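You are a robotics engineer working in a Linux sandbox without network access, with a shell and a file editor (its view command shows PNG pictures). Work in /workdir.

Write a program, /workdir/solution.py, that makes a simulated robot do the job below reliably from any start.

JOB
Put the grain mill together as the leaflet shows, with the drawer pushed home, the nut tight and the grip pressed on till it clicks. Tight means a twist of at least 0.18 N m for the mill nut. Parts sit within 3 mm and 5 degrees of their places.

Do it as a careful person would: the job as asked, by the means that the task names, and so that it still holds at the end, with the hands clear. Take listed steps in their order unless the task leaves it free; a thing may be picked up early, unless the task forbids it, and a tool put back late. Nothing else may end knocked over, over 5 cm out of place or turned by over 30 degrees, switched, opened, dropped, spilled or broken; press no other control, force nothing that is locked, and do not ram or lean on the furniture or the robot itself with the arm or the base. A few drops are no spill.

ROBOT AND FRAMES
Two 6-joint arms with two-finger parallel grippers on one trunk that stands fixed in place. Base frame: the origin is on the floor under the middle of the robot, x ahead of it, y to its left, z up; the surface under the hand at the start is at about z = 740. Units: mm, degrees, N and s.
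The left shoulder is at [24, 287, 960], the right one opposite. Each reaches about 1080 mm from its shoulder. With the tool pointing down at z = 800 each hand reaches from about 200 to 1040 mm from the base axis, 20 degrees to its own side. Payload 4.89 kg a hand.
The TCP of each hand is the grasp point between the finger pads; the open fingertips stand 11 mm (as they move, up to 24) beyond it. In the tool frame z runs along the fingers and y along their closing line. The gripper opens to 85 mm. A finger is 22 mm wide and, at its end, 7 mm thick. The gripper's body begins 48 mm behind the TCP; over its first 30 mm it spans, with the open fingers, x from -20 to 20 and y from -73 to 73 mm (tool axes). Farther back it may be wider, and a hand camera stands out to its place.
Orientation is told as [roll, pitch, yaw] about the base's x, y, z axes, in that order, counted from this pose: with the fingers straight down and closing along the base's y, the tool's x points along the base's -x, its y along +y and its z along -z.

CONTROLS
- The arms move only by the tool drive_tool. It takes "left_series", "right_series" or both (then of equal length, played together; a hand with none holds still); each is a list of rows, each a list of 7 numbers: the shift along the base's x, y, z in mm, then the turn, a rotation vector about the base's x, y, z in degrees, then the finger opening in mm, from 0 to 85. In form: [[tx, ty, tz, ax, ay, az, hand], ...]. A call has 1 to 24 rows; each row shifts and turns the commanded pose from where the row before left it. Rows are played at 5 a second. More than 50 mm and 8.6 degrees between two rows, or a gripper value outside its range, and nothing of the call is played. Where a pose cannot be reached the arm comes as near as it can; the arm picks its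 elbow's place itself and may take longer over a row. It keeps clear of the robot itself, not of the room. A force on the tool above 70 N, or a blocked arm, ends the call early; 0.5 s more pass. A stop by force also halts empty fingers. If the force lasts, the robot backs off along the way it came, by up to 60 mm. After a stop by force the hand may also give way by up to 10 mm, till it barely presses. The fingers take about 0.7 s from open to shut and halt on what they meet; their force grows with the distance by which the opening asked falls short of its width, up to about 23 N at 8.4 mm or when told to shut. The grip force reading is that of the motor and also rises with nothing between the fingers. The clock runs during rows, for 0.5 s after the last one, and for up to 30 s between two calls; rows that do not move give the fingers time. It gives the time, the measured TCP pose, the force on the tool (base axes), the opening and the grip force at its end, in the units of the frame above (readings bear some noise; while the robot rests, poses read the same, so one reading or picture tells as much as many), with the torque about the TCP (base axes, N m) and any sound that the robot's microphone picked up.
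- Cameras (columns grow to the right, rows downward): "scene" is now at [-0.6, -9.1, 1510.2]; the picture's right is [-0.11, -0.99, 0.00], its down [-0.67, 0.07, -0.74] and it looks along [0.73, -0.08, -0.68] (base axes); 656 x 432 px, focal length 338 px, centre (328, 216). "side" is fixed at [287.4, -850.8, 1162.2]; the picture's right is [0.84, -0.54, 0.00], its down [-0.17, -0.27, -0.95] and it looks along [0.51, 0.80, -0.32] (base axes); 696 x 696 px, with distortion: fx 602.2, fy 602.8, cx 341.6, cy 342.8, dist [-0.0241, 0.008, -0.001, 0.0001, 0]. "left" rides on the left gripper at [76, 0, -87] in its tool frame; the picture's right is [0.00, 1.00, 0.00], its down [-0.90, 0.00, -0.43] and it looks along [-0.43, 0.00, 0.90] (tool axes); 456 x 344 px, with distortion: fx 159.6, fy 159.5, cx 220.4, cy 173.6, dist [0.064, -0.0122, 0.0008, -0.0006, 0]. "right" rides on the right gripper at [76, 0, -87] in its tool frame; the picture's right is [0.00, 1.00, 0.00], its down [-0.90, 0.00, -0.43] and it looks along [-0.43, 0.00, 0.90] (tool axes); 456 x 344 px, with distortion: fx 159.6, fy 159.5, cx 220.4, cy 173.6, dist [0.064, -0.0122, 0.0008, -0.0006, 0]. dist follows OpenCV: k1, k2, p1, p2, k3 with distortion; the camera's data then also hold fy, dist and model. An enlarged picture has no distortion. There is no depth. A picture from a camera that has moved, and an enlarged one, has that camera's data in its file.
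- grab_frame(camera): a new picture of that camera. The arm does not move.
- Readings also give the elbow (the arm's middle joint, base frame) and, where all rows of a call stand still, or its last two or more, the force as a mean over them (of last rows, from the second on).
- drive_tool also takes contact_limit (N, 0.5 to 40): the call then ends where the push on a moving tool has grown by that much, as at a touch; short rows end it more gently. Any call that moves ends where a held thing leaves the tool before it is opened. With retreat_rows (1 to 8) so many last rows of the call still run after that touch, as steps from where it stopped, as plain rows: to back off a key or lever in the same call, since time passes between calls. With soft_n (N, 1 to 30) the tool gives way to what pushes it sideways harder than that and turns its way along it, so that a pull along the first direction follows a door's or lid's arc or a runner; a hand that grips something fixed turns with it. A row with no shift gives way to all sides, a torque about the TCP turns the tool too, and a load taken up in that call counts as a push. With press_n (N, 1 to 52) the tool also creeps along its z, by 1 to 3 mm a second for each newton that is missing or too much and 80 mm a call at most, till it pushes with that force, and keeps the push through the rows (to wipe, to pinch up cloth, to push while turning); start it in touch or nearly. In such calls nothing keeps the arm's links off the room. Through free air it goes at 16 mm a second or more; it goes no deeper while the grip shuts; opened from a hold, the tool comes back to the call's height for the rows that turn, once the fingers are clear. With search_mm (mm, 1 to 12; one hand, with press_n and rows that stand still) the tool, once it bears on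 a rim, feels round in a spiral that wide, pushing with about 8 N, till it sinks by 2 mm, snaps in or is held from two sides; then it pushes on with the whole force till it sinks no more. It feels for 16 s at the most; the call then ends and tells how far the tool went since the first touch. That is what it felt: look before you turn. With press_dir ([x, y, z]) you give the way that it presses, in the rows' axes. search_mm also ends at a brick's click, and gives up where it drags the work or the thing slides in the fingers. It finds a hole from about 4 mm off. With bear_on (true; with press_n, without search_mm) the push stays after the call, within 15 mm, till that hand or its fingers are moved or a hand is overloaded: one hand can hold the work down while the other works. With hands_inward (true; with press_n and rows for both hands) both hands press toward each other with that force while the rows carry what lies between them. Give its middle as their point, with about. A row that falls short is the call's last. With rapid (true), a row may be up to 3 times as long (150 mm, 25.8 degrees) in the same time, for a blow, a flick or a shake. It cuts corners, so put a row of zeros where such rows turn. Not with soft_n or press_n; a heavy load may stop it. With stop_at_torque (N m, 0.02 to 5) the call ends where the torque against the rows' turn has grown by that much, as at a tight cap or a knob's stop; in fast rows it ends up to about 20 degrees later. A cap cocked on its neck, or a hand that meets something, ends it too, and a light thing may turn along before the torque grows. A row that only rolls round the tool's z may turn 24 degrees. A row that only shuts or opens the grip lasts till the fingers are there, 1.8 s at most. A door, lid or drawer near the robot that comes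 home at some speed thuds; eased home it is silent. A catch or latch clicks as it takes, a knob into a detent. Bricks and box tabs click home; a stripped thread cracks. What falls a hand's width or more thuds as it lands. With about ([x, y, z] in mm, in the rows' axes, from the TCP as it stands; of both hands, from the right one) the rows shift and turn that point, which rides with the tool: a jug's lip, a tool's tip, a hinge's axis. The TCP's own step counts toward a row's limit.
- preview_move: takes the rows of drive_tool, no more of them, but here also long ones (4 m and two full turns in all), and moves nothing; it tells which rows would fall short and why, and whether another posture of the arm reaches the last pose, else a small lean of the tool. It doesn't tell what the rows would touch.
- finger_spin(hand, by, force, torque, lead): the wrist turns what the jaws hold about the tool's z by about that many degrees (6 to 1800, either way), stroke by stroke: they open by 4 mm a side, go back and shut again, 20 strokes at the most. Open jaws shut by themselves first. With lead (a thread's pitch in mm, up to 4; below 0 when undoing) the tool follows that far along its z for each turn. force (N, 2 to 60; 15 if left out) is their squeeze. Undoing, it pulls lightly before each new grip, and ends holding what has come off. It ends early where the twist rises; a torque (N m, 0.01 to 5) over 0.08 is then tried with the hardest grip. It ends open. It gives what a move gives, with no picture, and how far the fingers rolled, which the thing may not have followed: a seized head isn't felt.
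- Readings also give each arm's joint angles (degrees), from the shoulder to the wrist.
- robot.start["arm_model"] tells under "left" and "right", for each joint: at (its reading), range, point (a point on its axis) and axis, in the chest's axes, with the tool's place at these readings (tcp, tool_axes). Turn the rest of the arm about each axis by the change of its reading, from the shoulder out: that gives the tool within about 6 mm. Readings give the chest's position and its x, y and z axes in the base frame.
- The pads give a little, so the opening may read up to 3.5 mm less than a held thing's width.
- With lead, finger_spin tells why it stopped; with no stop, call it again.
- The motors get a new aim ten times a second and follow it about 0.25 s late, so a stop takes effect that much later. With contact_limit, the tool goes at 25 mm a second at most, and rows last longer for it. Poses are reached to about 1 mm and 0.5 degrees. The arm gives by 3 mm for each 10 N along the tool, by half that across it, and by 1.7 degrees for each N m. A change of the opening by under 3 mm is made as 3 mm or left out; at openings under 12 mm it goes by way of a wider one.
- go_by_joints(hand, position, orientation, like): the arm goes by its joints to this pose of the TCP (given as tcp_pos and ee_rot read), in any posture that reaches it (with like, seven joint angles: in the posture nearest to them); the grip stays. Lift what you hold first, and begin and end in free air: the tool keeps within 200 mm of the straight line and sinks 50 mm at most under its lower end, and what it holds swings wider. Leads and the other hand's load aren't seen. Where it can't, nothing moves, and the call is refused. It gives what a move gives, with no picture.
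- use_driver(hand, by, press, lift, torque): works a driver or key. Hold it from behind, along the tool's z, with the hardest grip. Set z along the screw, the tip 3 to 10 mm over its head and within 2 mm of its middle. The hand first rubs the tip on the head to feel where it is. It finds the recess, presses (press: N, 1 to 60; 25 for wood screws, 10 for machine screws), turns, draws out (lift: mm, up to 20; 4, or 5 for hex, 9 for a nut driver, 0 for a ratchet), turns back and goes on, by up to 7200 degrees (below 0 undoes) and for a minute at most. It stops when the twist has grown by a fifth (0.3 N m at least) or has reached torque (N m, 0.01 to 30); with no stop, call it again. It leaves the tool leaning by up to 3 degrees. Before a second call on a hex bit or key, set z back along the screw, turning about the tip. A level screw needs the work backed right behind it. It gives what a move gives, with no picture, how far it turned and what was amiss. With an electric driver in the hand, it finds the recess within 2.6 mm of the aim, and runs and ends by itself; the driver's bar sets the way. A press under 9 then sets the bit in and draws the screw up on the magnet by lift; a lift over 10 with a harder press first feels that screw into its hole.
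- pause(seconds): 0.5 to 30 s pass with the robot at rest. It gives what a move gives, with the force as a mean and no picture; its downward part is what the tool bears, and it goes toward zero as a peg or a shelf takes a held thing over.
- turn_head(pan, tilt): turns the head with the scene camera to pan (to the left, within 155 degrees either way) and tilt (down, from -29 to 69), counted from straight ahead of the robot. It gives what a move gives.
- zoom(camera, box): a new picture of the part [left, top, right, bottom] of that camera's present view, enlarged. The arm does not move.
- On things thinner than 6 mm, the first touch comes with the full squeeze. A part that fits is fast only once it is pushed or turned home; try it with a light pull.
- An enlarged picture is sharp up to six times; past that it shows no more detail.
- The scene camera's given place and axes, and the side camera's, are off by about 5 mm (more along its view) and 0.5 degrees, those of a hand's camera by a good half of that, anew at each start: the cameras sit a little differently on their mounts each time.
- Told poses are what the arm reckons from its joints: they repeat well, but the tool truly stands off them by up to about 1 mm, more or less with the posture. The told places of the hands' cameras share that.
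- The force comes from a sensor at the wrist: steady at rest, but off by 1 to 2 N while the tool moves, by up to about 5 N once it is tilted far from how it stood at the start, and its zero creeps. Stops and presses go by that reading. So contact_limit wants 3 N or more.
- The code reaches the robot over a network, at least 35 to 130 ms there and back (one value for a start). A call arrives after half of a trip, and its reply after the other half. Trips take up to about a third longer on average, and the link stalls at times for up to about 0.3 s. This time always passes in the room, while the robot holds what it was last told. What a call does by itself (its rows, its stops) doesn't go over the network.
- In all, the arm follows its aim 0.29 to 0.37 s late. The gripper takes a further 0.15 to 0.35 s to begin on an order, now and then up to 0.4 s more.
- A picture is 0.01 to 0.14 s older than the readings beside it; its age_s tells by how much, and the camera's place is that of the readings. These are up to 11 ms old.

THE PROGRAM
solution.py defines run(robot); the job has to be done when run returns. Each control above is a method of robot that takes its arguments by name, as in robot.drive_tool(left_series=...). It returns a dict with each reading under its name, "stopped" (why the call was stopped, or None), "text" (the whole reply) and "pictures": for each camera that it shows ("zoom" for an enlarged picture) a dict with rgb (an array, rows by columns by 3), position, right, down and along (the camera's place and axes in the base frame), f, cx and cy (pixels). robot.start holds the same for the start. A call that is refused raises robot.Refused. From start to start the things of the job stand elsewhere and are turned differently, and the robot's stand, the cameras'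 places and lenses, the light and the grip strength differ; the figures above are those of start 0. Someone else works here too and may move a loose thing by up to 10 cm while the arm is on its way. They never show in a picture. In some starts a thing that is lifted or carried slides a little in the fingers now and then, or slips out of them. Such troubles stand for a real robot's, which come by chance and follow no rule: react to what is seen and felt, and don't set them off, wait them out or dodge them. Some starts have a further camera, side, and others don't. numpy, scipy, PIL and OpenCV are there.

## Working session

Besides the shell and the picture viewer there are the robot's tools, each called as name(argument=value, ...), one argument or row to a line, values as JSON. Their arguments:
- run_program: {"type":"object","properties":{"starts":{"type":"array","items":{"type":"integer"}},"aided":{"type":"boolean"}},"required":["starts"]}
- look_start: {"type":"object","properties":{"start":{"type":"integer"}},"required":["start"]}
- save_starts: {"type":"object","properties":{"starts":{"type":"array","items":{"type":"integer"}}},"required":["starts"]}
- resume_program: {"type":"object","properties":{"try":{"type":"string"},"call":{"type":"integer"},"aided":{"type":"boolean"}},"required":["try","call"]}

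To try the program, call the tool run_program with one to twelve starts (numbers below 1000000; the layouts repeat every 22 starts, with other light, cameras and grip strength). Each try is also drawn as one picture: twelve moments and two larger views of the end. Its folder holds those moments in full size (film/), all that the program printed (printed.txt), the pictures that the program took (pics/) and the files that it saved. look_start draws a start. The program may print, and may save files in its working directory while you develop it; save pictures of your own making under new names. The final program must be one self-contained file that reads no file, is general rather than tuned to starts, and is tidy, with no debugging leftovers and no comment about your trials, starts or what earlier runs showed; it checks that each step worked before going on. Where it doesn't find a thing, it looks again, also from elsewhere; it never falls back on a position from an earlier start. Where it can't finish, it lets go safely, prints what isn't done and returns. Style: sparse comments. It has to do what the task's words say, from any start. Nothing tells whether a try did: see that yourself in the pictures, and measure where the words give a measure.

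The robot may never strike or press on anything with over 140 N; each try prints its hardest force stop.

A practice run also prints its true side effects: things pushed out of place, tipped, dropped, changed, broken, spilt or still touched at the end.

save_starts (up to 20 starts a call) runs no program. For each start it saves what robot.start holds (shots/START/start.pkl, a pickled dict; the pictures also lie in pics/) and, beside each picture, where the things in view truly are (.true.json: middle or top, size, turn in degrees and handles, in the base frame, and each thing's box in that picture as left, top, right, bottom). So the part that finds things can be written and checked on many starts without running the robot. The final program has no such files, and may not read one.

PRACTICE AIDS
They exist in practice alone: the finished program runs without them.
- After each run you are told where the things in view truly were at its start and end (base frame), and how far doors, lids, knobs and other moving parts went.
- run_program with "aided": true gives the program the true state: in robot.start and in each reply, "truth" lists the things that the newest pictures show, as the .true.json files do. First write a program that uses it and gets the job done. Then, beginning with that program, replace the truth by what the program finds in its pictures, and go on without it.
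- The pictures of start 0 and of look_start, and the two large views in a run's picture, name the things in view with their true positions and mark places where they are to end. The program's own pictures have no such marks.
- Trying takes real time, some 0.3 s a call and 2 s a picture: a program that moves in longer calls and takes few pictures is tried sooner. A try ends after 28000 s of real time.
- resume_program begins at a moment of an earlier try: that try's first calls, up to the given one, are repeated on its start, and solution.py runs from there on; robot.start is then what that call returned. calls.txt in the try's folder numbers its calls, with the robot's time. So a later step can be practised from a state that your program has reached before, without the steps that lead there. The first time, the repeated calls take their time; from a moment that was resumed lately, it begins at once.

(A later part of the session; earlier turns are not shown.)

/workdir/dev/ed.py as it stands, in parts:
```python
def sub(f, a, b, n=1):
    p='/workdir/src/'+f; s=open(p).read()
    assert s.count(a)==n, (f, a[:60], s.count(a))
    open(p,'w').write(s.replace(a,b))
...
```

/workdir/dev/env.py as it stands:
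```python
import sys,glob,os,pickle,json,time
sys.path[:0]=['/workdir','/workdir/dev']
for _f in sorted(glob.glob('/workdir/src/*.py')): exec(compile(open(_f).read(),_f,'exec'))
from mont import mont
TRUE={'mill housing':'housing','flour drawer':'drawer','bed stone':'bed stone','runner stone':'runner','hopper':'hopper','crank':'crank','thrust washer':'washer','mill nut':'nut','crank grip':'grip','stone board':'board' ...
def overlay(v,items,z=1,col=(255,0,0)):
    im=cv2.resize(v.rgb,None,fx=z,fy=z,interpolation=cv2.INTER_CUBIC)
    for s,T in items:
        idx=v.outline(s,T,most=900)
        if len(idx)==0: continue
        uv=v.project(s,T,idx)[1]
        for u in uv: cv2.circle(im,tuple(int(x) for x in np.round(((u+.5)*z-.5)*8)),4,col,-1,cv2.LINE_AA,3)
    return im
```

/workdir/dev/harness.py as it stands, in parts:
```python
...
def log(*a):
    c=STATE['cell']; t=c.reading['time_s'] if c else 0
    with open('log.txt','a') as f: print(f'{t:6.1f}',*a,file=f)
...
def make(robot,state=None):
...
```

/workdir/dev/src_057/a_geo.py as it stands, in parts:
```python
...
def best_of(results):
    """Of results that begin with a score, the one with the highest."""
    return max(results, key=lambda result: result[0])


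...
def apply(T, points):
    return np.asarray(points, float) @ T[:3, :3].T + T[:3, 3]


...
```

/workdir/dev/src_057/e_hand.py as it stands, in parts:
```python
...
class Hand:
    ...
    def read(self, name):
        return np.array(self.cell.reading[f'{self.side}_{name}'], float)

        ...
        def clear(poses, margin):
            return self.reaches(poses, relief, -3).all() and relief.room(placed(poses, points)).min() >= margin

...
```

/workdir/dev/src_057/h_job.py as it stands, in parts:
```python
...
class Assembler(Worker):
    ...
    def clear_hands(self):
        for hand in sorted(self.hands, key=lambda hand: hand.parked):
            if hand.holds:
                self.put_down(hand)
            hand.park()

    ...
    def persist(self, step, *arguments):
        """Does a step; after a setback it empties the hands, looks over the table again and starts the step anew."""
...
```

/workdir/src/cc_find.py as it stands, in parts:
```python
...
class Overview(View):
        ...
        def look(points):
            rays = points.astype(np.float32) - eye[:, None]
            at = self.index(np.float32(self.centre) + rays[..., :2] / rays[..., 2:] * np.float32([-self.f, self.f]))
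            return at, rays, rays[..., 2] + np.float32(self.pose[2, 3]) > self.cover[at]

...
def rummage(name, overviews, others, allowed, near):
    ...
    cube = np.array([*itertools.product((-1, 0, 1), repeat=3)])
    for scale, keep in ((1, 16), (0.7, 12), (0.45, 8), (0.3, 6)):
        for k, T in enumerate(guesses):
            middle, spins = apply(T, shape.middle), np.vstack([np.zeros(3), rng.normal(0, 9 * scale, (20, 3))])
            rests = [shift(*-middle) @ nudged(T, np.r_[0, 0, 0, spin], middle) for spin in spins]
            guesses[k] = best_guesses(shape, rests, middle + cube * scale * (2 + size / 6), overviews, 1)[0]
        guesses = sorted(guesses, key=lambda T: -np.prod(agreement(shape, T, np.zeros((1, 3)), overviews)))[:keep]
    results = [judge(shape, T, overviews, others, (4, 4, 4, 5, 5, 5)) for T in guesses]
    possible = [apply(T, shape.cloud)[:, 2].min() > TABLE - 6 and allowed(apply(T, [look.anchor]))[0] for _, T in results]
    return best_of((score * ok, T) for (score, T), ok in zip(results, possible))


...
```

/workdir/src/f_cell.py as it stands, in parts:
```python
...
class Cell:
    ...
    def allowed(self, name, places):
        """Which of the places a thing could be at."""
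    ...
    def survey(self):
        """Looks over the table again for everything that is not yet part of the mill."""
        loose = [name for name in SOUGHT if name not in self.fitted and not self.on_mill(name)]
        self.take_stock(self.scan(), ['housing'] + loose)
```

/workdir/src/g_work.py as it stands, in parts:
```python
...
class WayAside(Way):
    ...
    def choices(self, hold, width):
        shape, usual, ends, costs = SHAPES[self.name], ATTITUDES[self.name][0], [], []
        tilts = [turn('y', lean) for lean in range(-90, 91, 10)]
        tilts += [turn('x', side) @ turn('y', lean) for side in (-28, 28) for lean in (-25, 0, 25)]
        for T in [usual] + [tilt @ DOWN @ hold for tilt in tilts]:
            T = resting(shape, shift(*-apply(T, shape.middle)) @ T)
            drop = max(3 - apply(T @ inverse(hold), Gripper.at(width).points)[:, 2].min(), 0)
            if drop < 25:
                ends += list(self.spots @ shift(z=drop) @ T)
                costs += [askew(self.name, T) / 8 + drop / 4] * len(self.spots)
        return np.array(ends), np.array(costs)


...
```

```bash
cd /workdir; cat src/h_job.py src/i_run.py
```

```text
# ---------------------------------------------------------------- the job

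PERIOD = {'bed stone': 180, 'runner': 60, 'crank': 360}
# How far above its seat a part may be when the fingers leave it.
SHORT_OF_SEAT = {'washer': 10.5, 'nut': 9.5, 'grip': 12.0}
DRAWER_AJAR = 43.0
HEX_PLAY = 4.3
PITCH = 1.5
TIGHT = 0.18
TRIES = 11


class Assembler(Worker):
    def draw_near(self):
        """Slides the housing by its shaft to where both hands can work on it from above."""
        mill, relief = self.poses['housing'], self.relief('housing')
        boards = [T[0, 3] for name, T in self.poses.items() if name.startswith('board')]
        wanted = np.clip(min(boards, default=mill[0, 3]) - 200, 620, 690) - mill[0, 3]
        if wanted > -40:
            return
        rim = apply(mill, [(x, y, 4) for x, y in rounded_square(84.7, 18)])
        rim = np.concatenate([np.linspace(a, b, 12) for a, b in zip(rim, np.roll(rim, 1, 0))])
        moves = [np.array([wanted * share, side, 0]) for share in (1, 0.8, 0.6, 0.4) for side in range(-60, 61, 10)]
        rooms = [relief.room(np.vstack(rim + np.linspace(0.15, 1, 12)[:, None, None] * move), 0) for move in moves]
        _, move, room = best_of(((room >= 5, -move[0], room, -abs(mill[1, 3] + move[1]) - 2 * abs(move[1])), move, room)
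                                for move, room in zip(moves, rooms))
        log('move', move, room)  # DEV
        grasps = [g._replace(cost=g.cost + 12 * (1 - abs(unit(move) @ (mill @ g.frame)[:3, 1]))) for g in SHAFT_GRASPS]
        hand, grasp = self.plan('housing', Way(grasps, np.array([shift(*move) @ mill]), -move / 2))
        if hand is None or room < 2:
            return
        hand.set_fingers(grasp.opening)
        hand.travel(mill @ grasp.frame @ shift(z=-70))
        if fit(SHAPES['housing'], mill, hand.view_of(apply(mill, SHAPES['housing'].cloud)), (2, 2, 1, 0.02, 0.02, 1),
               (2, 1.2, 0.8), self.things('housing'))[1] < SEEN:
            raise Setback('the housing is not where it was')
        self.close_on(hand, 'housing', grasp)
        start = hand.pose
        hand.feel(move, 32, 5)
        self.note('housing', shift(*hand.pose[:3, 3] - start[:3, 3]) @ mill)
        hand.withdraw(grasp.opening, 70)
        self.measure(hand, 'housing', shift(z=60) @ hand.pose, apply(self.poses['housing'], SHAFT_TIP.cloud))

    def seat(self, name):
        mill = self.poses['housing']
        if name == 'crank':
            return mill @ SEATS[name] @ turn('z', wrap(twist_between(mill, self.poses['runner'])[2], 60))
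        if name == 'grip':
            return mill @ turn('z', twist_between(mill, self.poses['crank'])[2]) @ SEATS[name]
        return mill @ SEATS[name]

    def way_in(self, name):
        seat = self.seat(name)
        if name == 'drawer':
            return Way(GRASPS[name], np.array([seat @ shift(y=-DRAWER_AJAR)]), seat[:3, 1] * (DRAWER_AJAR - 105))
        ends = np.array([seat @ turn('z', a) for a in range(0, 360, PERIOD.get(name, 20))])
        return Way(GRASPS[name], ends, UP * (self.tip_height(name) + 25 - seat[2, 3]), 9.0 * (name == 'washer'))

    def tip_height(self, name):
        """The height of the shaft's or pin's tip that the part has to pass."""
        if name == 'grip':
            return self.poses['crank'][2, 3] + PIN_TIP.high[2]
        return self.poses['housing'][2, 3] + SHAFT_TOP

    def bring(self, name):
        """Gets a part into a hand, in a grasp from which it can be fitted; if need be, by way of an open spot."""
        inspected = False
        for _ in range(7):
            self.require(name)
            inspected |= name in self.unsure
            hand = len(self.missed) < 2 and self.take(name, self.way_in(name), slot=name == 'bed stone')
            if hand:
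                return hand
            if inspected:
                self.set_aside(name)
            else:
                self.unsure.add(name)
        raise Setback(f'no grasp suits the {name}')

    def measure(self, hand, name, pose, focus):
        """Measures the housing, or the crank on it, from two places near a pose; returns close views of the focus."""
        shape, known = SHAPES[name], self.poses[name]
        small = hand.holds in ('washer', 'nut')
        radii = (75, 90) if small else (40, 75)
        poses = [shift(*offset + UP * 12) @ pose for radius in radii for offset in ring(radius, 8)]
        stances = self.stances(hand, poses, focus, self.things())
        if not stances:
            raise Setback(f'there is no room to look at the {name}')

        def merit(pair):
            (sight, first), (other_sight, second) = pair
            over_hopper = small and distance((first + second) / 2, pose) < 62
            return (sight + other_sight + min(distance(first, second), 90) / 150 - over_hopper
                    - distance(first, hand.pose) / 3000 - distance(second, pose) / 500)

        wide, close = [], []
        for _, T in max(itertools.product(stances, stances), key=merit):
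            hand.travel(T)
            wide += hand.view_of(apply(known, shape.cloud))
            close += hand.view_of(focus, 16)
        arguments = wide, (5, 5, 0.7, 0.03, 0.03, 3), (4, 3, 2, 1.2, 0.7), self.things(name)
        found, share = fit(shape, known, *arguments)
        if share < 0.6:
            found, share = best_fit(shape, [found] + [known @ turn('z', a) for a in (-12, 12, -24, 24)], *arguments)
        log('mill', name, round(share, 2), (found[:3, 3] - known[:3, 3]).round(1), round(twist_between(known, found)[2], 1), err(name, found))  # DEV
        snap('mill', wide + close, [(shape, found)])  # DEV
        if share < SEEN:
            raise Setback(f'the {name} is not where it was')
        self.note(name, found)
        return close

    def present(self, hand):
        """Carries the held part before its place and measures both; returns the pose in which the part is to end."""
        name, way = hand.holds, self.way_in(hand.holds)
        k, rise = self.best_end(hand, way), UP * (30 if name == 'drawer' else 0)
        base, tip = ('crank', PIN_TIP) if name == 'grip' else ('housing', SHAFT_TIP)
        focus = [(x, -50, z) for x in (-44, 44) for z in (15, 40, 68)] if name == 'drawer' else tip.cloud
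        before = shift(*way.back + rise) @ way.ends[k] @ inverse(hand.hold)
        views = self.measure(hand, base, before, apply(self.poses[base], focus))
        end = self.way_in(name).ends[k]
        if name == 'crank':
            starts = [self.poses['runner'] @ turn('z', a) for a in (0, -10, 10, -20, 20, 30)]
            found, share = best_fit(HEX, starts, views, (1, 1, 0.5, 0.01, 0.01, 4), (1.2, 0.7, 0.4), self.things())
            log('hex', round(share, 2), round(twist_between(self.poses['runner'], found)[2], 1), err('runner', found))  # DEV
            snap('hex', views, [(HEX, found)])  # DEV
            self.poses['runner'] = self.poses['runner'] @ turn('z', twist_between(self.poses['runner'], found)[2])
            end = self.seat(name)
        if name != 'drawer':
            found, share = fit(tip, self.poses[base], views, (1.5, 1.5, 0.7, 0.01, 0.01, 0.01), (1.2, 0.7, 0.4, 0.25),
                               self.things(base))
            log('tip', round(share, 2), (found - self.poses[base])[:3, 3].round(2))  # DEV
            if share > SEEN:
                self.note(base, found)
                end[:3, 3] = apply(found, (CRANK_THROW, 0, 8) if name == 'grip' else SEATS[name][:3, 3])
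        hand.travel(shift(*way.back + rise) @ end @ inverse(hand.hold))
        self.check_load(hand)
        return end

    def confirm(self, hand, name, end):
        """Looks whether a part that was let go sits as meant."""
        shape, self.poses[name], meant = SHAPES[name], end, inverse(self.poses['housing']) @ end
        points = apply(end, shape.cloud[shape.cloud[:, 1] < 0] if name == 'drawer' else shape.cloud)
        views = self.measure(hand, 'housing', shift(z=20) @ hand.pose, points)
        end = self.poses['housing'] @ meant
        if name == 'drawer':
            starts, spread = [end @ shift(y=-y) for y in (0, 5, 10, 15, 20)], (1, 3, 0.01, 0.01, 0.01, 1)
        else:
            starts = [shift(z=4) @ end] + [end @ turn('z', a) for a in (range(-21, 22, 7) if name == 'crank' else (0,))]
            spread = (1.5, 1.5, 2, 1, 1, 0.01 if name in ROUND else 4)
        found, share = best_fit(shape, starts, views, spread, (2, 1.2, 0.7, 0.5), self.things(name), end[:3, :3])
        off, tilt = (inverse(end) @ found)[:3, 3], angle_between(found[:3, 2], UP)
        log('confirm', name, round(share, 2), off.round(1), round(tilt, 1), round(twist_between(end, found)[2], 1), err(name, found))  # DEV
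        snap('confirm_' + name, views, [(shape, found)])  # DEV
        if share < SEEN or np.linalg.norm(off) > 3 or tilt > 4.5:
            self.poses[name] = found
            self.unsure.add(name)
            raise Setback(f'the {name} does not sit in its place')
        self.poses[name] = end @ turn('z', twist_between(end, found)[2])

    def lose(self, name, how, seen_last):
        """A part that goes missing over its seat is sought there first."""
        if name == PARTS[len(self.fitted)] != 'drawer' and name not in self.lost:
            off = (seen_last - self.seat(name))[:3, 3]
            if np.hypot(*off[:2]) < (25 if name == 'hopper' else 7):
                self.poses[name], self.lost[name] = shift(*-off) @ seen_last, [seen_last[:3, 3]]
                self.unsure.add(name)
                raise Setback(f'the {name} {how}')
        super().lose(name, how, seen_last)

    def engaged(self, name):
        """Whether a part is already in its opening, on its thread or on its pin."""
        if name not in self.poses:
            return False
        off = inverse(self.seat(name)) @ self.poses[name]
        return (np.abs(off[:3, 3]) < ((5, 66, 5) if name == 'drawer' else (5, 5, 14))).all() and off[2, 2] > 0.97

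    def fit_drawer(self):
        if not self.engaged('drawer'):
            self.slide_in(self.bring('drawer'))
        self.push_drawer()

    def slide_in(self, hand):
        """Takes the height from a touch on the base plate, then tries the opening straight on and to either side."""
        end, back = self.present(hand), self.way_in('drawer').back
        for side in (0, 0, 1.5, -1.5, 3, -3):
            start = shift(*back + end[:3, 0] * side) @ end @ inverse(hand.hold)
            hand.settle(shift(z=4) @ start)
            if hand.feel(UP * -9, 3, 0.5):
                start[2, 3] = hand.pose[2, 3]
            log('drawer height', (start - shift(*back) @ end @ inverse(hand.hold))[2, 3].round(1))  # DEV
            hand.settle(shift(z=0.6) @ start)
            hand.feel(-back, 6, 3)
            if distance(hand.pose, shift(*-back) @ start) < 18:
                return self.let_go(hand, 8)
            hand.follow([start, start, shift(z=25) @ start], 10)
            self.check_load(hand)
        raise Setback('the drawer does not slide in')

    def push_with(self, pushes, back, name):
        """The hand and the pose, of those given, in which shut fingers push most easily, coming from `back`."""
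        relief, costs = self.relief(name), []
        for hand in self.hands:
            roll = np.nan_to_num(np.abs(hand.arm.joints(pushes) - hand.arm.joints(hand.pose))[:, 5])
            strain = hand.strain(pushes, relief, [0]) + hand.strain(shift(*back) @ pushes, relief, [0])
            costs.append(strain + hand.parked + roll / 300)
        if np.isinf(np.min(costs)):
            raise Setback('there is no room to push')
        h, k = np.unravel_index(np.argmin(costs), np.shape(costs))
        self.hands[h].set_fingers(0)
        return self.hands[h], pushes[k]

    def push_drawer(self):
        home = self.seat('drawer')
        back = home[:3, 1] * ((inverse(home) @ self.poses['drawer'])[1, 3] - 12)
        pushes = np.array([home @ shift(0, -38, 21) @ turn('z', a) @ DOWN @ shift(z=-fingertip(0)) for a in (90, -90)])
        hand, push = self.push_with(pushes, back, 'drawer')
        hand.travel(shift(*back - push[:3, 2] * 45) @ push)
        hand.follow([shift(*back) @ push], 5, contact_limit=5)
        hand.feel(-back + home[:3, 1] * 6, 7, 1.5)
        log('pushed', (inverse(home) @ (hand.pose - push))[:3, 3].round(1))  # DEV
        hand.slide(home[:3, 1] * -15)
        hand.withdraw(60, 70)
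        self.confirm(hand, 'drawer', home)

    def thread(self, hand, end):
        """Passes the held part over the shaft or pin and down to its seat; if that fails, lifts it off again."""
        name, goal = hand.holds, end @ inverse(hand.hold)
        above = shift(z=self.tip_height(name) + 4 - end[2, 3]) @ goal
        hand.settle(above)
        height, stalls = np.inf, 0
        while stalls < 2:
            before, height = height, hand.sink(goal[2, 3] - 3) - 3
            log('bears', name, (hand.pose - goal)[:3, 3].round(1), hand.read('force'))  # DEV
            if height >= SHORT_OF_SEAT.get(name, 2.0):
                self.check_load(hand)
                height = (hand.pose @ hand.hold - end)[2, 3]
            if height < SHORT_OF_SEAT.get(name, 2.0):
                return True
            if not alike(end @ inverse(hand.hold), goal, 3, 5):
                break
            stalls += before - height < 1.5
            if stalls and name == 'crank':
                wiggle = [np.r_[0, 0, 0, 0, 0, a] for a in [1.5] * 5 + [-1.5] * 10 + [1.5] * 5]
                hand.rows(wiggle, press_n=3, press_dir=[0, 0, -1])
            if stalls < 2:
                hand.rows([np.zeros(6)], press_n=5, search_mm=3, press_dir=[0, 0, -1])
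                hand.slide(UP * 1.5)
        hand.slide(UP * (self.tip_height(name) + 24 - (hand.pose @ hand.hold)[2, 3]), 5)
        return False

    def set_on(self, name):
        """Brings a part and sets it on the shaft or pin; returns the hand that still holds it, and its seat."""
        hand = self.bring(name)
        for _ in range(3):
            end = self.present(hand)
            if self.thread(hand, end):
                return hand, end
        raise Setback(f'the {name} does not go on')

    def fit_on_shaft(self, name):
        hand, end = self.set_on(name)
        self.let_go(hand)
        self.confirm(hand, name, end)
        if name == 'crank':
            self.aim_crank()

    @property
    def crank_offset(self):
        """The turn in degrees that would make the crank point as on the leaflet."""
        return twist_between(self.poses['crank'], self.poses['housing'] @ SEATS['crank'])[2]

    def aim_crank(self):
        """Turns the crank by its pin until it points as on the leaflet; it swings past by the hexagon's play, so
        that the runner comes along."""
        for tolerance in (1.8, 2.2, 2.6, 3):
            spin = np.clip(self.crank_offset, -60, 60)
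            if abs(spin) < tolerance:
                return
            angles = [*np.linspace(0, spin + np.sign(spin) * HEX_PLAY, 13)[1:], spin + np.sign(spin) * HEX_PLAY, spin]
            arc_of = [nudged(np.eye(4), np.r_[0, 0, 0, UP * a], self.poses['housing'][:3, 3]) for a in angles]
            hand, grasp = self.plan('crank', Way(PIN_GRASPS, arc_of[-1:] @ self.poses['crank'], UP * 30))
            if hand is None:
                break
            hand.set_fingers(grasp.opening)
            hand.travel(self.poses['crank'] @ grasp.frame @ shift(z=-45))
            self.close_on(hand, 'crank', grasp)
            start = hand.pose
            hand.follow(arc_of @ start, 12, contact_limit=10)
            turned = self.poses['crank'] @ turn('z', twist_between(start, hand.pose)[2])
            hand.withdraw(grasp.opening)
            self.confirm(hand, 'crank', turned)
        raise Setback('the crank does not point as on the leaflet')

    def fit_nut(self):
        """The nut may drag the crank round; turning that back eases the nut, so it is then tightened anew."""
        hand = self.screw_on()
        for _ in range(2):
            self.measure(hand, 'crank', hand.pose, apply(self.poses['crank'], PIN_TIP.cloud))
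            if abs(self.crank_offset) < 3.5:
                break
            self.aim_crank()
            hand = self.screw_on()

    def screw_on(self):
        if self.engaged('nut'):
            hand, grasp = self.plan('nut', self.way_in('nut'))
            if hand is None:
                raise Setback('the nut cannot be reached')
            hand.set_fingers(grasp.opening)
            nut = self.poses['nut']
            self.measure(hand, 'housing', nut @ grasp.frame @ shift(z=-45), apply(nut, SHAPES['nut'].cloud))
            self.poses['nut'] = self.seat('nut') @ shift(z=2)
            hand.travel(self.poses['nut'] @ grasp.frame @ shift(z=-45))
            self.close_on(hand, 'nut', grasp)
        else:
            hand, self.poses['nut'] = self.set_on('nut')
            hand.holds = None
        self.tighten(hand)
        self.confirm(hand, 'nut', self.seat('nut'))
        return hand

    def tighten(self, hand):
        """Spins the nut down, then turns it on in small steps until the wrist reads a lasting twist."""
        seat, twist, stopped = self.seat('nut'), 0.0, None
        for _ in range(5):
            stopped = stopped or self.call('finger_spin', hand=hand.side, by=720, lead=PITCH, torque=0.3)['stopped']
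            hand.opening = hand.width
            log('spun', stopped, self.reading.get('fingers rolled'), (hand.pose - seat)[:3, 3].round(1), hand.read('ee_rot'))  # DEV
        for _ in range(3):
            if twist < 1.6 * TIGHT:
                twist = max(twist, self.wrench(hand, seat))
        hand.slide(UP * 40)
        if twist < 1.25 * TIGHT:
            self.unsure.add('nut')
            raise Setback('the nut is not tight')

    @staticmethod
    def wrench(hand, seat):
        """One slow stroke on the nut; returns the greatest twist that it bore at rest."""
        grasps, twists = np.array([seat @ g.frame for g in GRASPS['nut']]), [0.0]
        roll = hand.arm.joints(grasps)[:, 5]
        hand.follow(hand.sweep(hand.pose, grasps[np.nanargmin(np.abs(roll) + 20 * grasps[:, 2, 3])], 45))
        zero = hand.read('moment')[2]
        hand.set_fingers(0)
        while len(twists) < 24 and twists[-1] < 1.6 * TIGHT:
            hand.rows([np.r_[0, 0, 0, 0, 0, -2.5], np.zeros(6)])
            twists.append(hand.read('moment')[2] - zero)
        hand.set_fingers(46)
        log('twists', np.array(twists).round(2))  # DEV
        return max(twists)

    def fit_grip(self):
        self.require('grip')
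        off = (inverse(self.poses['crank']) @ self.poses['grip'])[:3, 3]
        if abs(np.hypot(*off[:2]) - CRANK_THROW) < 5 and off[2] > 0:
            # A grip that is already on the pin shows where the crank has swung to.
            self.poses['crank'] = self.poses['crank'] @ turn('z', heading(off))
        if not self.engaged('grip'):
            hand, end = self.set_on('grip')
            self.sounds = ''
            self.let_go(hand)
        self.press_grip(self.seat('grip'))

    def press_grip(self, end):
        """Presses on the grip's top with shut fingers, harder and harder until it clicks."""
        top = end @ shift(z=SHAPES['grip'].high[2])
        pushes = np.array([top @ turn('z', a) @ DOWN @ shift(z=-fingertip(0)) for a in range(0, 360, 30)])
        hand, push = self.push_with(pushes, UP * 40, 'grip')
        hand.travel(shift(z=40) @ push)
        hand.settle(shift(z=SHORT_OF_SEAT['grip'] + 6) @ push)
        hand.feel(UP * -(SHORT_OF_SEAT['grip'] + 10), 4)
        for force in (10, 14, 18, 22, 27, 33, 40):
            if 'snap' in self.sounds or hand.pose[2, 3] < push[2, 3] - 14:
                break
            hand.rows([np.zeros(6)] * 10, press_n=force)
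            log('press', force, (hand.pose - push)[:3, 3].round(1), hand.read('force'), self.sounds)  # DEV
        hand.slide(UP * 12, 3)
        hand.withdraw(60, 35)
        if 'snap' not in self.sounds:
            self.unsure.add('grip')
            raise Setback('the grip did not click')
        self.confirm(hand, 'grip', end)

    def fit_part(self, name):
        if name in self.unsure and name in self.poses:
            self.inspect(name)
        special = {'drawer': self.fit_drawer, 'nut': self.fit_nut, 'grip': self.fit_grip}
        special.get(name, partial(self.fit_on_shaft, name))()
        self.fitted.append(name)

    def take_hopper_off(self):
        for part in ('washer', 'crank', 'hopper'):
            if part in self.poses and np.hypot(*(self.poses[part] - self.poses['housing'])[:2, 3]) < 6:
                self.set_aside(part)

    def uncover(self, name):
        """Gets at a small part that has fallen into the hopper or lies under its rim, and sets it aside."""
        del self.fitted[PARTS.index('hopper'):]
        self.poses.pop(name, None)
        self.lost[name] = [self.poses['housing'][:3, 3]]
        with contextlib.suppress(Setback):
            self.persist(self.take_hopper_off)
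            self.persist(self.set_aside, name)

    def clear_hands(self):
        for hand in sorted(self.hands, key=lambda hand: hand.parked):
            if hand.holds:
                self.put_down(hand)
            hand.park()

    def stand_back(self):
        """Ends with both hands empty and away from the work, as far as that can be done."""
        for _ in range(3):
            try:
                return self.clear_hands()
            except self.troubles as setback:
                print(f'Setback: {setback}.')
        for hand in self.hands:
            if hand.holds:
                with contextlib.suppress(*self.troubles):
                    hand.sink(TABLE)
                    self.let_go(hand)

    def persist(self, step, *arguments):
        """Does a step; after a setback it empties the hands, looks over the table again and starts the step anew."""
        for attempt in range(TRIES):
            try:
                if attempt:
                    self.clear_hands()
                if attempt and step != self.explore:
                    self.survey()
                return step(*arguments)
            except self.troubles as setback:
                print(f'Setback: {setback}.')
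                if not isinstance(setback, Setback): import traceback; log(traceback.format_exc())  # DEV
                log('SETBACK', setback); save_state(self, 'setback'); snap('setback', min(self.hands, key=lambda h: h.parked).tiles(), [])  # DEV
        raise Setback('too many setbacks')

    def assemble(self):
        self.persist(self.explore)
        self.persist(self.draw_near)
        self.fit_rest(['washer', 'nut'])

    def fit_rest(self, small):
        while len(self.fitted) < len(PARTS):
            name = PARTS[len(self.fitted)]
            save_state(self, 'before_' + name.replace(' ', '_'))  # DEV
            try:
                self.persist(self.fit_part, name)
            except Setback:
                if name not in small or self.engaged(name):
                    raise
                small.remove(name)
                self.uncover(name)
def run(robot):
    cell = Assembler(robot)
    try:
        cell.assemble()
    except Setback:
        print('Not done:', ', '.join(name for name in PARTS if name not in cell.fitted))
    cell.stand_back()
```

```bash
cd /workdir; ls runs | tail -12; cat dev/res.sh dev/stub.py; cut -c1-220 runs/058_start134/log.txt | head -90
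```

```text
056_start136
056_start137
056_start138
056_start139
057_start140
057_start141
057_start142
057_start143
057_start144
057_start145
058_start134
059_start145
# usage: res.sh RUN_DIR STATE
cat > /workdir/solution.py <<F
exec(open('/workdir/dev/harness.py').read())
def run(robot):
    def first(c):
        c.clear_hands(); c.survey()
    drive(make(robot,'/workdir/runs/$1/state_$2.pkl'), first if '$2'.startswith('setback') else True)
F
exec(open('/workdir/dev/harness.py').read())
def run(robot):
    drive(make(robot))
 604.2 still housing 0.61 ERR[-1.  -0.1  2.7] yaw0.5 t0
 604.2 still board:1 0.83 ERR[-1.9 -0.9  0.3] yaw-179.9 t0
 604.2 still board:2 0.56 ERR[-0.8 -0.4 -3.3] yaw-179.8 t0
 604.2 still leaflet 0.6 ERR[-0.9 -0.5 -0.3] yaw-0.5 t0
 604.2 still rests 0.39 
 604.2 find rests 0.64 
 604.2 still nut 0.62 ERR[-0.3  0.8  1.5] yaw77.6 t0
 604.2 still grip 0.76 ERR[-0.1  1.3  0.1] yaw129.0 t78
 604.2 still washer 0.38 ERR[-0.4  1.1  0.7] yaw89.9 t0
 604.2 find washer 0.44 ERR[ 1.6  2.6 -5.9] yaw90.1 t0
 609.0 STATE before_crank 351
 619.3 refit crank 0.25 0.26 3.6
 619.3 study crank 0.26 0.31 moved [-4.9 -0.2 -6.6] tilt 0.0 ERR[20.3 16.   6.5] yaw21.1 t90
 619.3 SETBACK the crank is not where it was
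 620.6 STATE setback356 356
 644.4 still housing 0.63 ERR[-0.5  1.2  2.7] yaw0.7 t0
 644.4 still board:1 0.75 ERR[-1.2  1.1  0.2] yaw-180.0 t0
 644.4 still board:2 0.73 ERR[-1.7 -0.2 -3.6] yaw-179.9 t0
 644.4 still leaflet 0.63 ERR[-1.1  0.4 -0.3] yaw-0.5 t0
 644.4 still rests 0.51 
 644.4 still nut 0.59 ERR[-0.9  0.4  2.2] yaw83.9 t0
 644.4 still grip 0.63 ERR[0.4 0.6 0.1] yaw128.7 t78
 644.4 still washer 0.59 ERR[-0.2  0.8  0.5] yaw90.8 t0
 644.4 find crank 0.18 ERR[  75.1 -254.1 -169.5] yaw49.9 t90
 689.4 rummage crank 0.16 ERR[ 188.6  110.6 -171.1] yaw-40.5 t90 103
 689.4 rummage crank 0.33 ERR[-8.5 -7.2  5.4] yaw-179.7 t90 86
 689.4 rummage crank 0.19 ERR[  75.6 -253.8 -169.5] yaw49.8 t90 104
 723.0 refit crank 0.34 0.19 75.9
 723.0 study crank 0.34 0.45 moved [10.5  1.9 -6.8] tilt 75.9 ERR[ 2.1 -5.3 -1.4] yaw179.6 t90
 723.0 SETBACK the crank is not where it was
 724.3 STATE setback409 409
 746.8 still housing 0.61 ERR[-0.9 -0.   2.9] yaw0.4 t0
 746.8 still board:1 0.85 ERR[-1.7 -0.9  0.4] yaw-179.9 t0
 746.8 still board:2 0.7 ERR[-0.9 -0.2 -3.6] yaw-179.8 t0
 746.8 still leaflet 0.61 ERR[-0.9 -0.2 -0.3] yaw-0.5 t0
 746.8 still rests 0.45 
 746.8 still nut 0.64 ERR[-0.5  0.7  2.4] yaw83.8 t0
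 746.8 still grip 0.76 ERR[-0.1  1.1  0.1] yaw129.1 t78
 746.8 still washer 0.44 ERR[-0.5  0.9  0.7] yaw90.3 t0
 746.8 find crank 0.26 ERR[ 229.6  111.5 -158.2] yaw-41.0 t90
 791.3 rummage crank 0.15 ERR[ 180.7  111.2 -167.7] yaw139.6 t90 90
 791.3 rummage crank 0.49 ERR[-14.6  16.2   1.3] yaw0.4 t90 90
 791.3 rummage crank 0.16 ERR[ 229.7  111.5 -158.2] yaw-40.7 t90 90
 825.9 refit crank 0.53 0.51 90.3
 825.9 study crank 0.51 0.64 moved [-1.2 -0.2  2. ] tilt 90.0 ERR[-15.7  16.    3.4] yaw-1.3 t90
 831.0 refit crank 0.51 0.44 90.3
 831.0 study crank 0.51 0.61 moved [-0.1 -0.5 -0.2] tilt 90.3 ERR[-14.7  15.7   1.1] yaw0.6 t90
 831.0 plan crank Way inf None None
 838.1 refit crank 0.64 0.49 94.3
 838.1 study crank 0.64 0.68 moved [-0.  -0.6  0.4] tilt 94.3 ERR[-14.7  15.1   1.5] yaw-0.3 t90
 843.2 refit crank 0.55 0.49 91.0
 843.2 study crank 0.55 0.69 moved [0.3 0.  1.1] tilt 91.0 ERR[-14.3  15.7   2.2] yaw0.7 t90
 843.2 plan crank Way inf None None
 843.2 plan crank WayAside 14.2 left (array([ 0.13,  0.09, -0.99]), array([ 0.,  4., 16.]), 5.0)
 866.3 refit crank 0.63 0.48 89.5
 866.3 study crank 0.63 0.7 moved [-0.4  0.8 -0.9] tilt 89.5 ERR[-14.7  16.5   1.4] yaw-0.4 t90
 868.6 refit crank 0.63 0.44 89.2
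 868.6 study crank 0.63 0.71 moved [-0.5  0.8 -0.8] tilt 89.2 ERR[-14.8  16.6   1.4] yaw-0.3 t90
 868.6 plan crank WayAside 14.2 left (array([ 0.25,  0.22, -0.94]), array([ 0.,  4., 22.]), 6.0)
 878.2 refit crank 0.61 0.42 89.3
 878.2 study crank 0.61 0.62 moved [-0.  -0.   0.1] tilt 89.3 ERR[-14.9  16.6   1.5] yaw-0.4 t90
 884.9 feel [  6.5   5.8 -24.5] None [594.3 124.1 952.4] [ 0.3  1.5 -1.7] 21.8
 886.8 feel [ 1.7  1.4 -6.1] None [596.5 125.6 946.2] [ 0.7  0.8 -0.6] 21.8
 888.3 closed crank 8.2 43.8 [ 1.4  0.3 -0.2] [0.6 0.  0.1]
 890.2 lifted 8.2 [ 1.   1.3 -3.5] [-0.15  0.07 -0.06]
 890.2 load crank 0.69 [ 7.7  -0.66  1.97] [1.6 8.2 0.8] ERR[-9.3 21.8  2.8] yaw-0.7 t91
 900.8 feel [ -0.   -0.  -44.5] stopped in row 12 [613.6 350.8 787.8] [ 0.3  0.4 -0.1] 8.2
 903.4 feel [ -0.   -0.  -14.7] stopped in row 5  [613.6 351.  787.9] [ 0.9  0.5 -1.8] 8.2
 906.2 put down crank [608.62 361.3  763.06] askew 60 tool [-0.41  0.23 -0.88] [-0.6  0.4 -2.2]
 924.1 still housing 0.61 ERR[-1.2 -0.3  2.9] yaw0.4 t0
 924.1 still board:1 0.73 ERR[-2.1 -0.8  0.4] yaw180.0 t0
 924.1 still board:2 0.66 ERR[-0.6 -0.2 -3.5] yaw-179.7 t0
 924.1 still leaflet 0.72 ERR[-1.  -1.1 -0.3] yaw-0.7 t0
 924.1 still rests 0.39 
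 924.1 find rests 0.68 
 924.1 still crank 0.18 ERR[-13.6  14.7  11.9] yaw1.0 t93
 924.1 find crank 0.52 ERR[-1.  -0.4  0.3] yaw0.4 t93
 924.1 still nut 0.56 ERR[-0.6  0.5  2.4] yaw83.9 t0
 924.1 still grip 0.75 ERR[-0.1  1.9  0.1] yaw128.7 t78
 924.1 still washer 0.67 ERR[-0.2  1.6  0.8] yaw90.2 t0
 949.7 refit crank 0.68 0.67 89.3
 949.7 study crank 0.67 0.75 moved [1. 0. 0.] tilt 90.0 ERR[ 0.  -0.4  0.3] yaw0.5 t93
 953.9 refit crank 0.74 0.59 93.3
 953.9 study crank 0.74 0.84 moved [-0.1  0.5 -0.3] tilt 93.3 ERR[-1.1  0.1 -0. ] yaw0.2 t93
 953.9 plan crank Way inf None None
 953.9 plan crank WayAside 12.9 left (array([-0.08, -0.04, -1.  ]), array([ 0.,  4., 16.]), 5.0)
 967.9 refit crank 0.83 0.75 93.7
 967.9 study crank 0.83 0.86 moved [ 0.  -0.3  0.6] tilt 93.7 ERR[-1.1 -0.2  0.6] yaw0.3 t93
 970.1 refit crank 0.82 0.79 94.4
 970.1 study crank 0.79 0.88 moved [ 0.6 -0.4  0.3] tilt 90.0 ERR[-0.5 -0.3  0.3] yaw0.4 t93
```

```bash
cd /workdir; grep -n "STATE\|SETBACK\|put down\|LOST" runs/058_start134/log.txt | cut -c1-200; ls runs/058_start134/*.pkl | grep state; cat dev/harness.py; cat dev/ed.py
```

```text
11: 609.0 STATE before_crank 351
14: 619.3 SETBACK the crank is not where it was
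15: 620.6 STATE setback356 356
30: 723.0 SETBACK the crank is not where it was
31: 724.3 STATE setback409 409
69: 906.2 put down crank [608.62 361.3  763.06] askew 60 tool [-0.41  0.23 -0.88] [-0.6  0.4 -2.2]
97: 991.8 LOST crank [714. 259. 830.]
98: 991.8 SETBACK the crank slipped out of the fingers
99: 992.8 STATE setback531 531
138:1153.1 STATE before_washer 621
159:1209.8 STATE before_nut 660
187:1457.9 STATE before_grip 714
207:1502.4 put down grip [ 583.69 -260.84  749.39] askew 0 tool [ 0.39 -0.   -0.92] [ 0.  -0.1  0.5]
runs/058_start134/state_before_crank.pkl
runs/058_start134/state_before_grip.pkl
runs/058_start134/state_before_nut.pkl
runs/058_start134/state_before_washer.pkl
runs/058_start134/state_setback356.pkl
runs/058_start134/state_setback409.pkl
runs/058_start134/state_setback531.pkl
exec(open('/workdir/dev/env.py').read())
TRUTH={}; STATE={'n':0,'cell':None}
np.set_printoptions(suppress=True,precision=2,linewidth=200)
def log(*a):
    c=STATE['cell']; t=c.reading['time_s'] if c else 0
    with open('log.txt','a') as f: print(f'{t:6.1f}',*a,file=f)
def dump_view(v):
    return dict(pic=dict(rgb=v.rgb,f=v.f,cx=v.centre[0]-PIXEL_SHIFT,cy=v.centre[1]-PIXEL_SHIFT,position=v.told[:3,3],right=v.told[:3,0],down=v.told[:3,1],along=v.told[:3,2]),hand=v.camera,pose=v.blockers[0][1],w=[k for k,g in Gripper.made.items() if g.shape is v.blockers[0][0]][0],
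      load=[([k for k,s in SHAPES.items() if s is b[0]][0],b[1]) for b in v.blockers[1:]],mount=v.mounts[v.camera])
def snap(tag,views,items):
    STATE['n']+=1; f=f"snap_{STATE['n']:03d}_{tag.replace(' ','_')}"; c=STATE['cell']
    if not views: return
    ims=[cv2.resize(overlay(v,items),(456,344)) for v in views]; k=min(len(ims),4); ims+=[ims[0]*0]*(-len(ims)%k)
    cv2.imwrite(f+'.jpg',np.vstack([np.hstack(ims[i:i+k]) for i in range(0,len(ims),k)])[...,::-1],[cv2.IMWRITE_JPEG_QUALITY,92])
    pickle.dump(dict(views=[dump_view(v) for v in views],poses=dict(c.poses),fit=[T for _,T in items],truth=dict(TRUTH)),open(f+'.pkl','wb'))
def err(name,T):
    n=name.split(':')[0]; tr=[t for k,t in TRUTH.items() if TRUE.get(k)==n]
    if T is None or not tr: return ''
    P=apply(T,SHAPES[n].tris.reshape(-1,3)); m=apply(T,SHAPES[n].middle); t=min(tr,key=lambda t:np.linalg.norm(t['centre']-m))
    return f"ERR{(m-t['centre']).round(1)} yaw{wrap(heading(T[:3,0])-t['yaw']):.1f} t{t['tilt']}"
class Spy:
    def __init__(s,robot): s.r=robot; s.start=robot.start; s.Refused=robot.Refused; s.n=0; s.see(robot.start)
    def see(s,r):
        for t in r.get('truth',[]): TRUTH[t['name']]=t
    def __getattr__(s,name):
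        def f(**k):
            s.n+=1; r=getattr(s.r,name)(**k); s.see(r)
            if name not in('zoom','grab_frame'):
                with open('replies.txt','a') as o: print(s.n,name,{a:b for a,b in k.items() if 'series' not in a},r['text'].replace('\n','; ')[:1500],file=o)
            return r
        return f
def save_state(c,tag):
    c.call('pause',seconds=0.5)
    if tag=='setback': tag+=str(c.robot.n)
    pickle.dump(dict(poses=c.poses,fitted=c.fitted,mounts=c.mounts,unexplored=c.unexplored,truth=TRUTH,n=c.robot.n,start={k:c.robot.start[k] for k in('arm_model','chest position','pictures')},
      hands=[(h.opening,h.holds,h.hold,h.held_width) for h in c.hands],extra={k:v for k,v in c.__dict__.items() if k not in('robot','reading','hands','mounts','poses','fitted','unexplored','rounds','devviews','troubles')}),open(f'state_{tag}.pkl','wb'))
    log("STATE",tag,c.robot.n)
def make(robot,state=None):
    spy=Spy(robot)
    if state:
        S=pickle.load(open(state,'rb')); spy.start={**robot.start,**S['start']}; spy.n=S['n']
    c=Assembler(spy); c.reading=robot.start; STATE['cell']=c
    if state:
        c.poses,c.fitted,c.unexplored=S['poses'],S['fitted'],S['unexplored']; c.mounts.update(S['mounts']); TRUTH.update(S['truth']); c.__dict__.update(S['extra']); c.lost={k:v if isinstance(v,list) else [v] for k,v in c.lost.items()}
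        for h,v in zip(c.hands,S['hands']): h.opening,h.holds,h.hold,h.held_width=v
    return c

def drive(c,first=None):
    import traceback
    try:
        if first is None: c.assemble()
        else:
            if callable(first): first(c)
            c.fit_rest(['washer','nut'])
        c.clear_hands(); log('DONE'); print('DONE',c.reading['time_s'])
    except Exception as e:
        log(traceback.format_exc()); print('FAILED',repr(e)); save_state(c,'fail')


def inject(c,names,seed=0):
    """drops each named part once on its way to the mill"""
    rng=np.random.default_rng(seed+int(abs(c.hands[0].pose[0,3])*10)); todo={n:rng.choice([0,0,0,1,2]) for n in names}; plain=Hand.travel
    def travel(self,goal):
        n=self.holds
        if n in todo and goal[2,3]>TABLE+(60 if n=='drawer' else 170):
            if todo[n]: todo[n]-=1
            else:
                del todo[n]
                if not self.other.parked: self.other.travel(self.other.home)
                way=self.route(goal,c.relief(),30); k=rng.integers(len(way)//3,len(way)+1); self.follow(way[:max(k,1)],30)
                at=self.pose@self.hold; self.holds=None; self.set_fingers(self.width+16); c.call('pause',seconds=2)
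                log('INJECT',n,at[:3,3].round(),'mill',c.poses['housing'][:3,3].round()); c.lose(n,'was dropped on purpose',at)
        return plain(self,goal)
    Hand.travel=travel
    return c


def rebuild(c, mill, fitted, lost, near):
    c.unexplored=None
    c.poses['housing']=mill; c.fitted=list(fitted)
    for n in fitted: c.poses[n]=mill@SEATS[n]
    for h in c.hands:
        h.set_fingers(85)
    c.clear_hands()
    for h in c.hands[::-1]: c.calibrate(h)
    for n in fitted: c.poses[n]=c.poses['housing']@SEATS[n]
    c.take_stock(c.scan(),[n for n in SOUGHT if n not in fitted and n!=lost])
    c.lost[lost]=[np.array(near,float)]; c.unsure.add(lost)
    save_state(c,'rebuilt')
    c.survey()
def restart(robot,k):
    S=pickle.load(open(f'/workdir/shots/{k}/start.pkl','rb'))
    robot.start={**S,**robot.start,'pictures':S['pictures']}
    return make(robot)
def sub(f, a, b, n=1):
    p='/workdir/src/'+f; s=open(p).read()
    assert s.count(a)==n, (f, a[:60], s.count(a))
    open(p,'w').write(s.replace(a,b))
def between(f, a, b, new):
    p='/workdir/src/'+f; s=open(p).read(); i=s.index(a); j=s.index(b,i) if b else len(s)
    open(p,'w').write(s[:i]+new+s[j:])
```

```bash
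cd /workdir; cat > /tmp/e.py <<'E'
exec(open('/workdir/dev/ed.py').read())
sub('cc_find.py',"""    possible = [apply(T, shape.cloud)[:, 2].min() > TABLE - 6 and allowed(apply(T, [look.anchor]))[0] for _, T in results]
    return best_of((score * ok, T) for (score, T), ok in zip(results, possible))
""","""    return best_of((score * (apply(T, shape.cloud)[:, 2].min() > TABLE - 6) * allowed(apply(T, [look.anchor]))[0], T)
                   for score, T in results)
""")
sub('g_work.py',"for side in (-28, 28) for lean in (-25, 0, 25)]","for side in (-30, 30, -45, 45) for lean in (-25, 0, 25)]")
E
python /tmp/e.py; awk 'length>120 && !/# DEV$/ {print FILENAME": "FNR}' src/*.py; grep -n "tilts +=" src/g_work.py; sed -n 86,137p runs/058_start134/log.txt | cut -c1-200; grep -n " 953\.\| 924\.\|949\." runs/058_start134/calls.txt | head -20; cat dev/fake.py
```

```text
29:        tilts += [turn('x', side) @ turn('y', lean) for side in (-30, 30, -45, 45) for lean in (-25, 0, 25)]
 953.9 plan crank WayAside 12.9 left (array([-0.08, -0.04, -1.  ]), array([ 0.,  4., 16.]), 5.0)
 967.9 refit crank 0.83 0.75 93.7
 967.9 study crank 0.83 0.86 moved [ 0.  -0.3  0.6] tilt 93.7 ERR[-1.1 -0.2  0.6] yaw0.3 t93
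 970.1 refit crank 0.82 0.79 94.4
 970.1 study crank 0.79 0.88 moved [ 0.6 -0.4  0.3] tilt 90.0 ERR[-0.5 -0.3  0.3] yaw0.4 t93
 970.1 plan crank WayAside 12.8 left (array([-0.03, -0.07, -1.  ]), array([ 0.,  4., 16.]), 5.0)
 983.9 feel [ -0.9  -1.7 -25.9] None [599.8 360.1 779. ] [ 0.6  0.7 -0.2] 21.8
 985.6 feel [-0.7 -0.7 -5.6] None [599.2 360.1 773.4] [-0.1  0.4  0.3] 21.8
 987.1 closed crank 8.2 44.0 [0.1 0.6 0.3] [0.1 0.7 0. ]
 989.1 lifted 8.2 [ 0.2  0.7 -2.9] [-0.14  0.02 -0.02]
 989.1 load crank 0.84 [ 0.51  0.39 -0.62] [-0.3  1.5  0.1] ERR[-0.8 -0.6  0.3] yaw-0.4 t90
 991.8 LOST crank [714. 259. 830.]
 991.8 SETBACK the crank slipped out of the fingers
 992.8 STATE setback531 531
1018.7 still housing 0.6 ERR[-0.9  0.   3. ] yaw0.4 t0
1018.7 still board:1 0.84 ERR[-1.7 -1.   0.4] yaw-179.9 t0
1018.7 still board:2 0.69 ERR[-1.2 -0.4 -3.4] yaw-179.8 t0
1018.7 still leaflet 0.62 ERR[-0.6 -0.3 -0.3] yaw-0.4 t0
1018.7 still rests 0.42 
1018.7 find rests 0.7 
1018.7 still nut 0.65 ERR[-0.5  0.6  2.6] yaw83.8 t0
1018.7 still grip 0.76 ERR[-0.4  1.   0.1] yaw128.8 t78
1018.7 still washer 0.43 ERR[-0.5  0.8  0.1] yaw90.2 t0
1018.7 find crank 0.65 ERR[-1.1  0.1 -0.1] yaw-0.3 t0
1065.8 rummage crank 0.67 ERR[-1.1  0.3 -0.2] yaw-0.4 t0 0
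1065.8 rummage crank 0.0 ERR[ -63.2 -103.8  -30.2] yaw172.3 t0 171
1065.8 rummage crank 0.67 ERR[-1.1  0.3 -0.2] yaw-0.4 t0 0
1102.8 refit crank 0.86 0.86 0.1
1102.8 study crank 0.86 0.88 moved [ 0.5  0.1 -0. ] tilt 0.0 ERR[-0.6  0.5 -0.1] yaw-0.5 t0
1106.9 refit crank 0.85 0.85 0.2
1106.9 study crank 0.85 0.91 moved [ 0.6 -0.4 -0. ] tilt 0.0 ERR[-0.5 -0.  -0.1] yaw-0.5 t0
1106.9 plan crank Way 3.3 left (array([ 0.,  0., -1.]), array([ 0.,  0., 24.]), 2.0)
1112.3 refit crank 0.86 0.86 0.2
1112.3 study crank 0.86 0.89 moved [ 0.  -0.3 -0. ] tilt 0.0 ERR[-0.5 -0.3 -0.1] yaw-0.6 t0
1114.5 refit crank 0.82 0.82 0.5
1114.5 study crank 0.82 0.86 moved [ 0.1  0.  -0. ] tilt 0.0 ERR[-0.4 -0.  -0.1] yaw-0.5 t0
1114.5 plan crank Way 3.2 left (array([ 0.,  0., -1.]), array([ 0.,  0., 24.]), 2.0)
1118.3 feel [  0.   0. -26.] None [665.2 301.5 770.7] [1.  0.7 0.2] 48.8
1120.2 feel [ 0.1  0.3 -6.5] None [665.  302.6 763.5] [ 1.   1.  -0.4] 48.8
1121.7 closed crank 30.8 43.8 [ 1.2  0.  -0.1] [-0.3  0.7 -0.7]
1123.6 lifted 30.8 [ 1.   0.6 -2.4] [-0.12  0.15 -0.01]
1123.6 load crank 0.8 [ 1.01  0.15 -2.15] [ 0.1 -0.4  0.1] ERR[-1.6 -0.9  2.2] yaw0.5 t0
1132.0 mill housing 0.87 [-0.6 -0.4 -0.9] -0.0 ERR[-1.4 -0.5  2.1] yaw0.4 t0
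1132.0 hex 0.83 -0.5 ERR[-1.5 -0.9  1.5] yaw119.6 t0
1132.0 tip 0.73 [ 0.56 -0.33 -0.06]
1134.5 load crank 0.72 [ 0.16 -0.32  0.29] [-1.6  0.7 -0.2] ERR[-1.3 -1.2  2. ] yaw-0.2 t1
1138.9 feel [ -0.   -0.  -19.8] None [638.9 134.7 949.4] [ 1.   0.1 -2.3] 30.8
1141.5 feel [-0. -0. -9.] stopped in row 9  [639.2 134.7 943.6] [ 0.6  0.1 -2.4] 30.8
1144.2 feel [-0.  -0.  -5.8] stopped in row 6  [639.1 134.6 943.5] [ 0.5  0.4 -2.6] 30.8
1144.2 bears crank [0.2 0.1 0.1] [ 0.5  0.4 -2.6]
1151.6 mill housing 0.89 [-0.5  0.4  0.3] -0.1 ERR[-1.4 -0.4  2.3] yaw0.3 t0
1151.6 confirm crank 0.8 [ 0.1 -1.1 -0.8] 0.4 -0.3 ERR[-1.3 -1.   1.2] yaw0.2 t0
506:506 924.1 s drive_tool
507:507 924.2 s zoom
508:508 924.2 s zoom
509:509 924.3 s zoom
510:510 924.4 s zoom
513:513 949.7 s drive_tool
514:514 949.8 s zoom
515:515 953.9 s drive_tool
516:516 953.9 s zoom
exec(open('/workdir/dev/harness.py').read())
class Fake:
    class Refused(Exception): pass
    def __init__(s,k=0): s.start=dict(pickle.load(open(f'/workdir/shots/{k}/start.pkl','rb')))
def log(*a): print(*a)
def snap(*a): pass
def offline(state):
    r=Fake(); c=make(r,state); c.__dict__.setdefault('unsure',set())
    for h in c.hands:
        c.reading[h.side+'_tcp_pos']=list(h.home[:3,3]); c.reading[h.side+'_ee_rot']=[0,0,0]
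    return c
```

```bash
cd /workdir; cat > solution.py <<'F'
exec(open('/workdir/dev/harness.py').read())
def run(robot):
    c=make(robot,'/workdir/runs/058_start134/state_setback531.pkl')
    c.robot.n=506; c.lost.clear(); c.missed.clear()
    for h in c.hands: h.holds=None; h.opening=h.width
    c.survey()
    c.persist(c.fit_part,'crank'); c.clear_hands(); log('DONE')
F
```

```text
(no output)
```

resume_program(
  try="058_start134",
  call=506,
  aided=true,
)

```text
start 134: the program ran to its end; ended at 1593 s after 327 calls; force stops 0; side effects: none; picture: runs/060_start134/film.png
truly, at the start (base frame, mm): mill housing middle [798.0, 135.0, 841.0], turned 87.0 degrees; bed stone middle [726.0, 350.0, 758.0], turned -155.0 degrees; runner stone middle [780.0, 430.0, 790.0], turned -90.0 degrees; hopper middle [919.0, 372.0, 795.0], turned -112.0 degrees; crank middle [922.0, -77.0, 771.0], turned -90.0 degrees; thrust washer middle [837.0, -174.0, 758.0], turned -90.0 degrees; flour drawer middle [770.0, -48.0, 774.0], turned 156.0 degrees; crank grip middle [976.0, -301.0, 753.0], turned -141.0 degrees; mill nut middle [719.0, -174.0, 756.0], turned -74.0 degrees; stone board middle [855.0, 370.0, 744.0], turned -90.0 degrees
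truly, at the end (base frame, mm): mill housing middle [639.0, 134.0, 841.0], turned 59.0 degrees; runner stone middle [640.0, 134.0, 886.0], turned -120.0 degrees; hopper middle [639.0, 133.0, 868.0], turned -140.0 degrees; crank middle [646.0, 146.0, 935.0], turned 60.0 degrees; thrust washer middle [837.0, -174.0, 758.0], turned -90.0 degrees; flour drawer middle [654.0, 126.0, 780.0], turned 59.0 degrees; crank grip middle [976.0, -301.0, 753.0], turned -141.0 degrees; mill nut middle [719.0, -174.0, 756.0], turned -74.0 degrees
Setback: the crank is not where it was.
```

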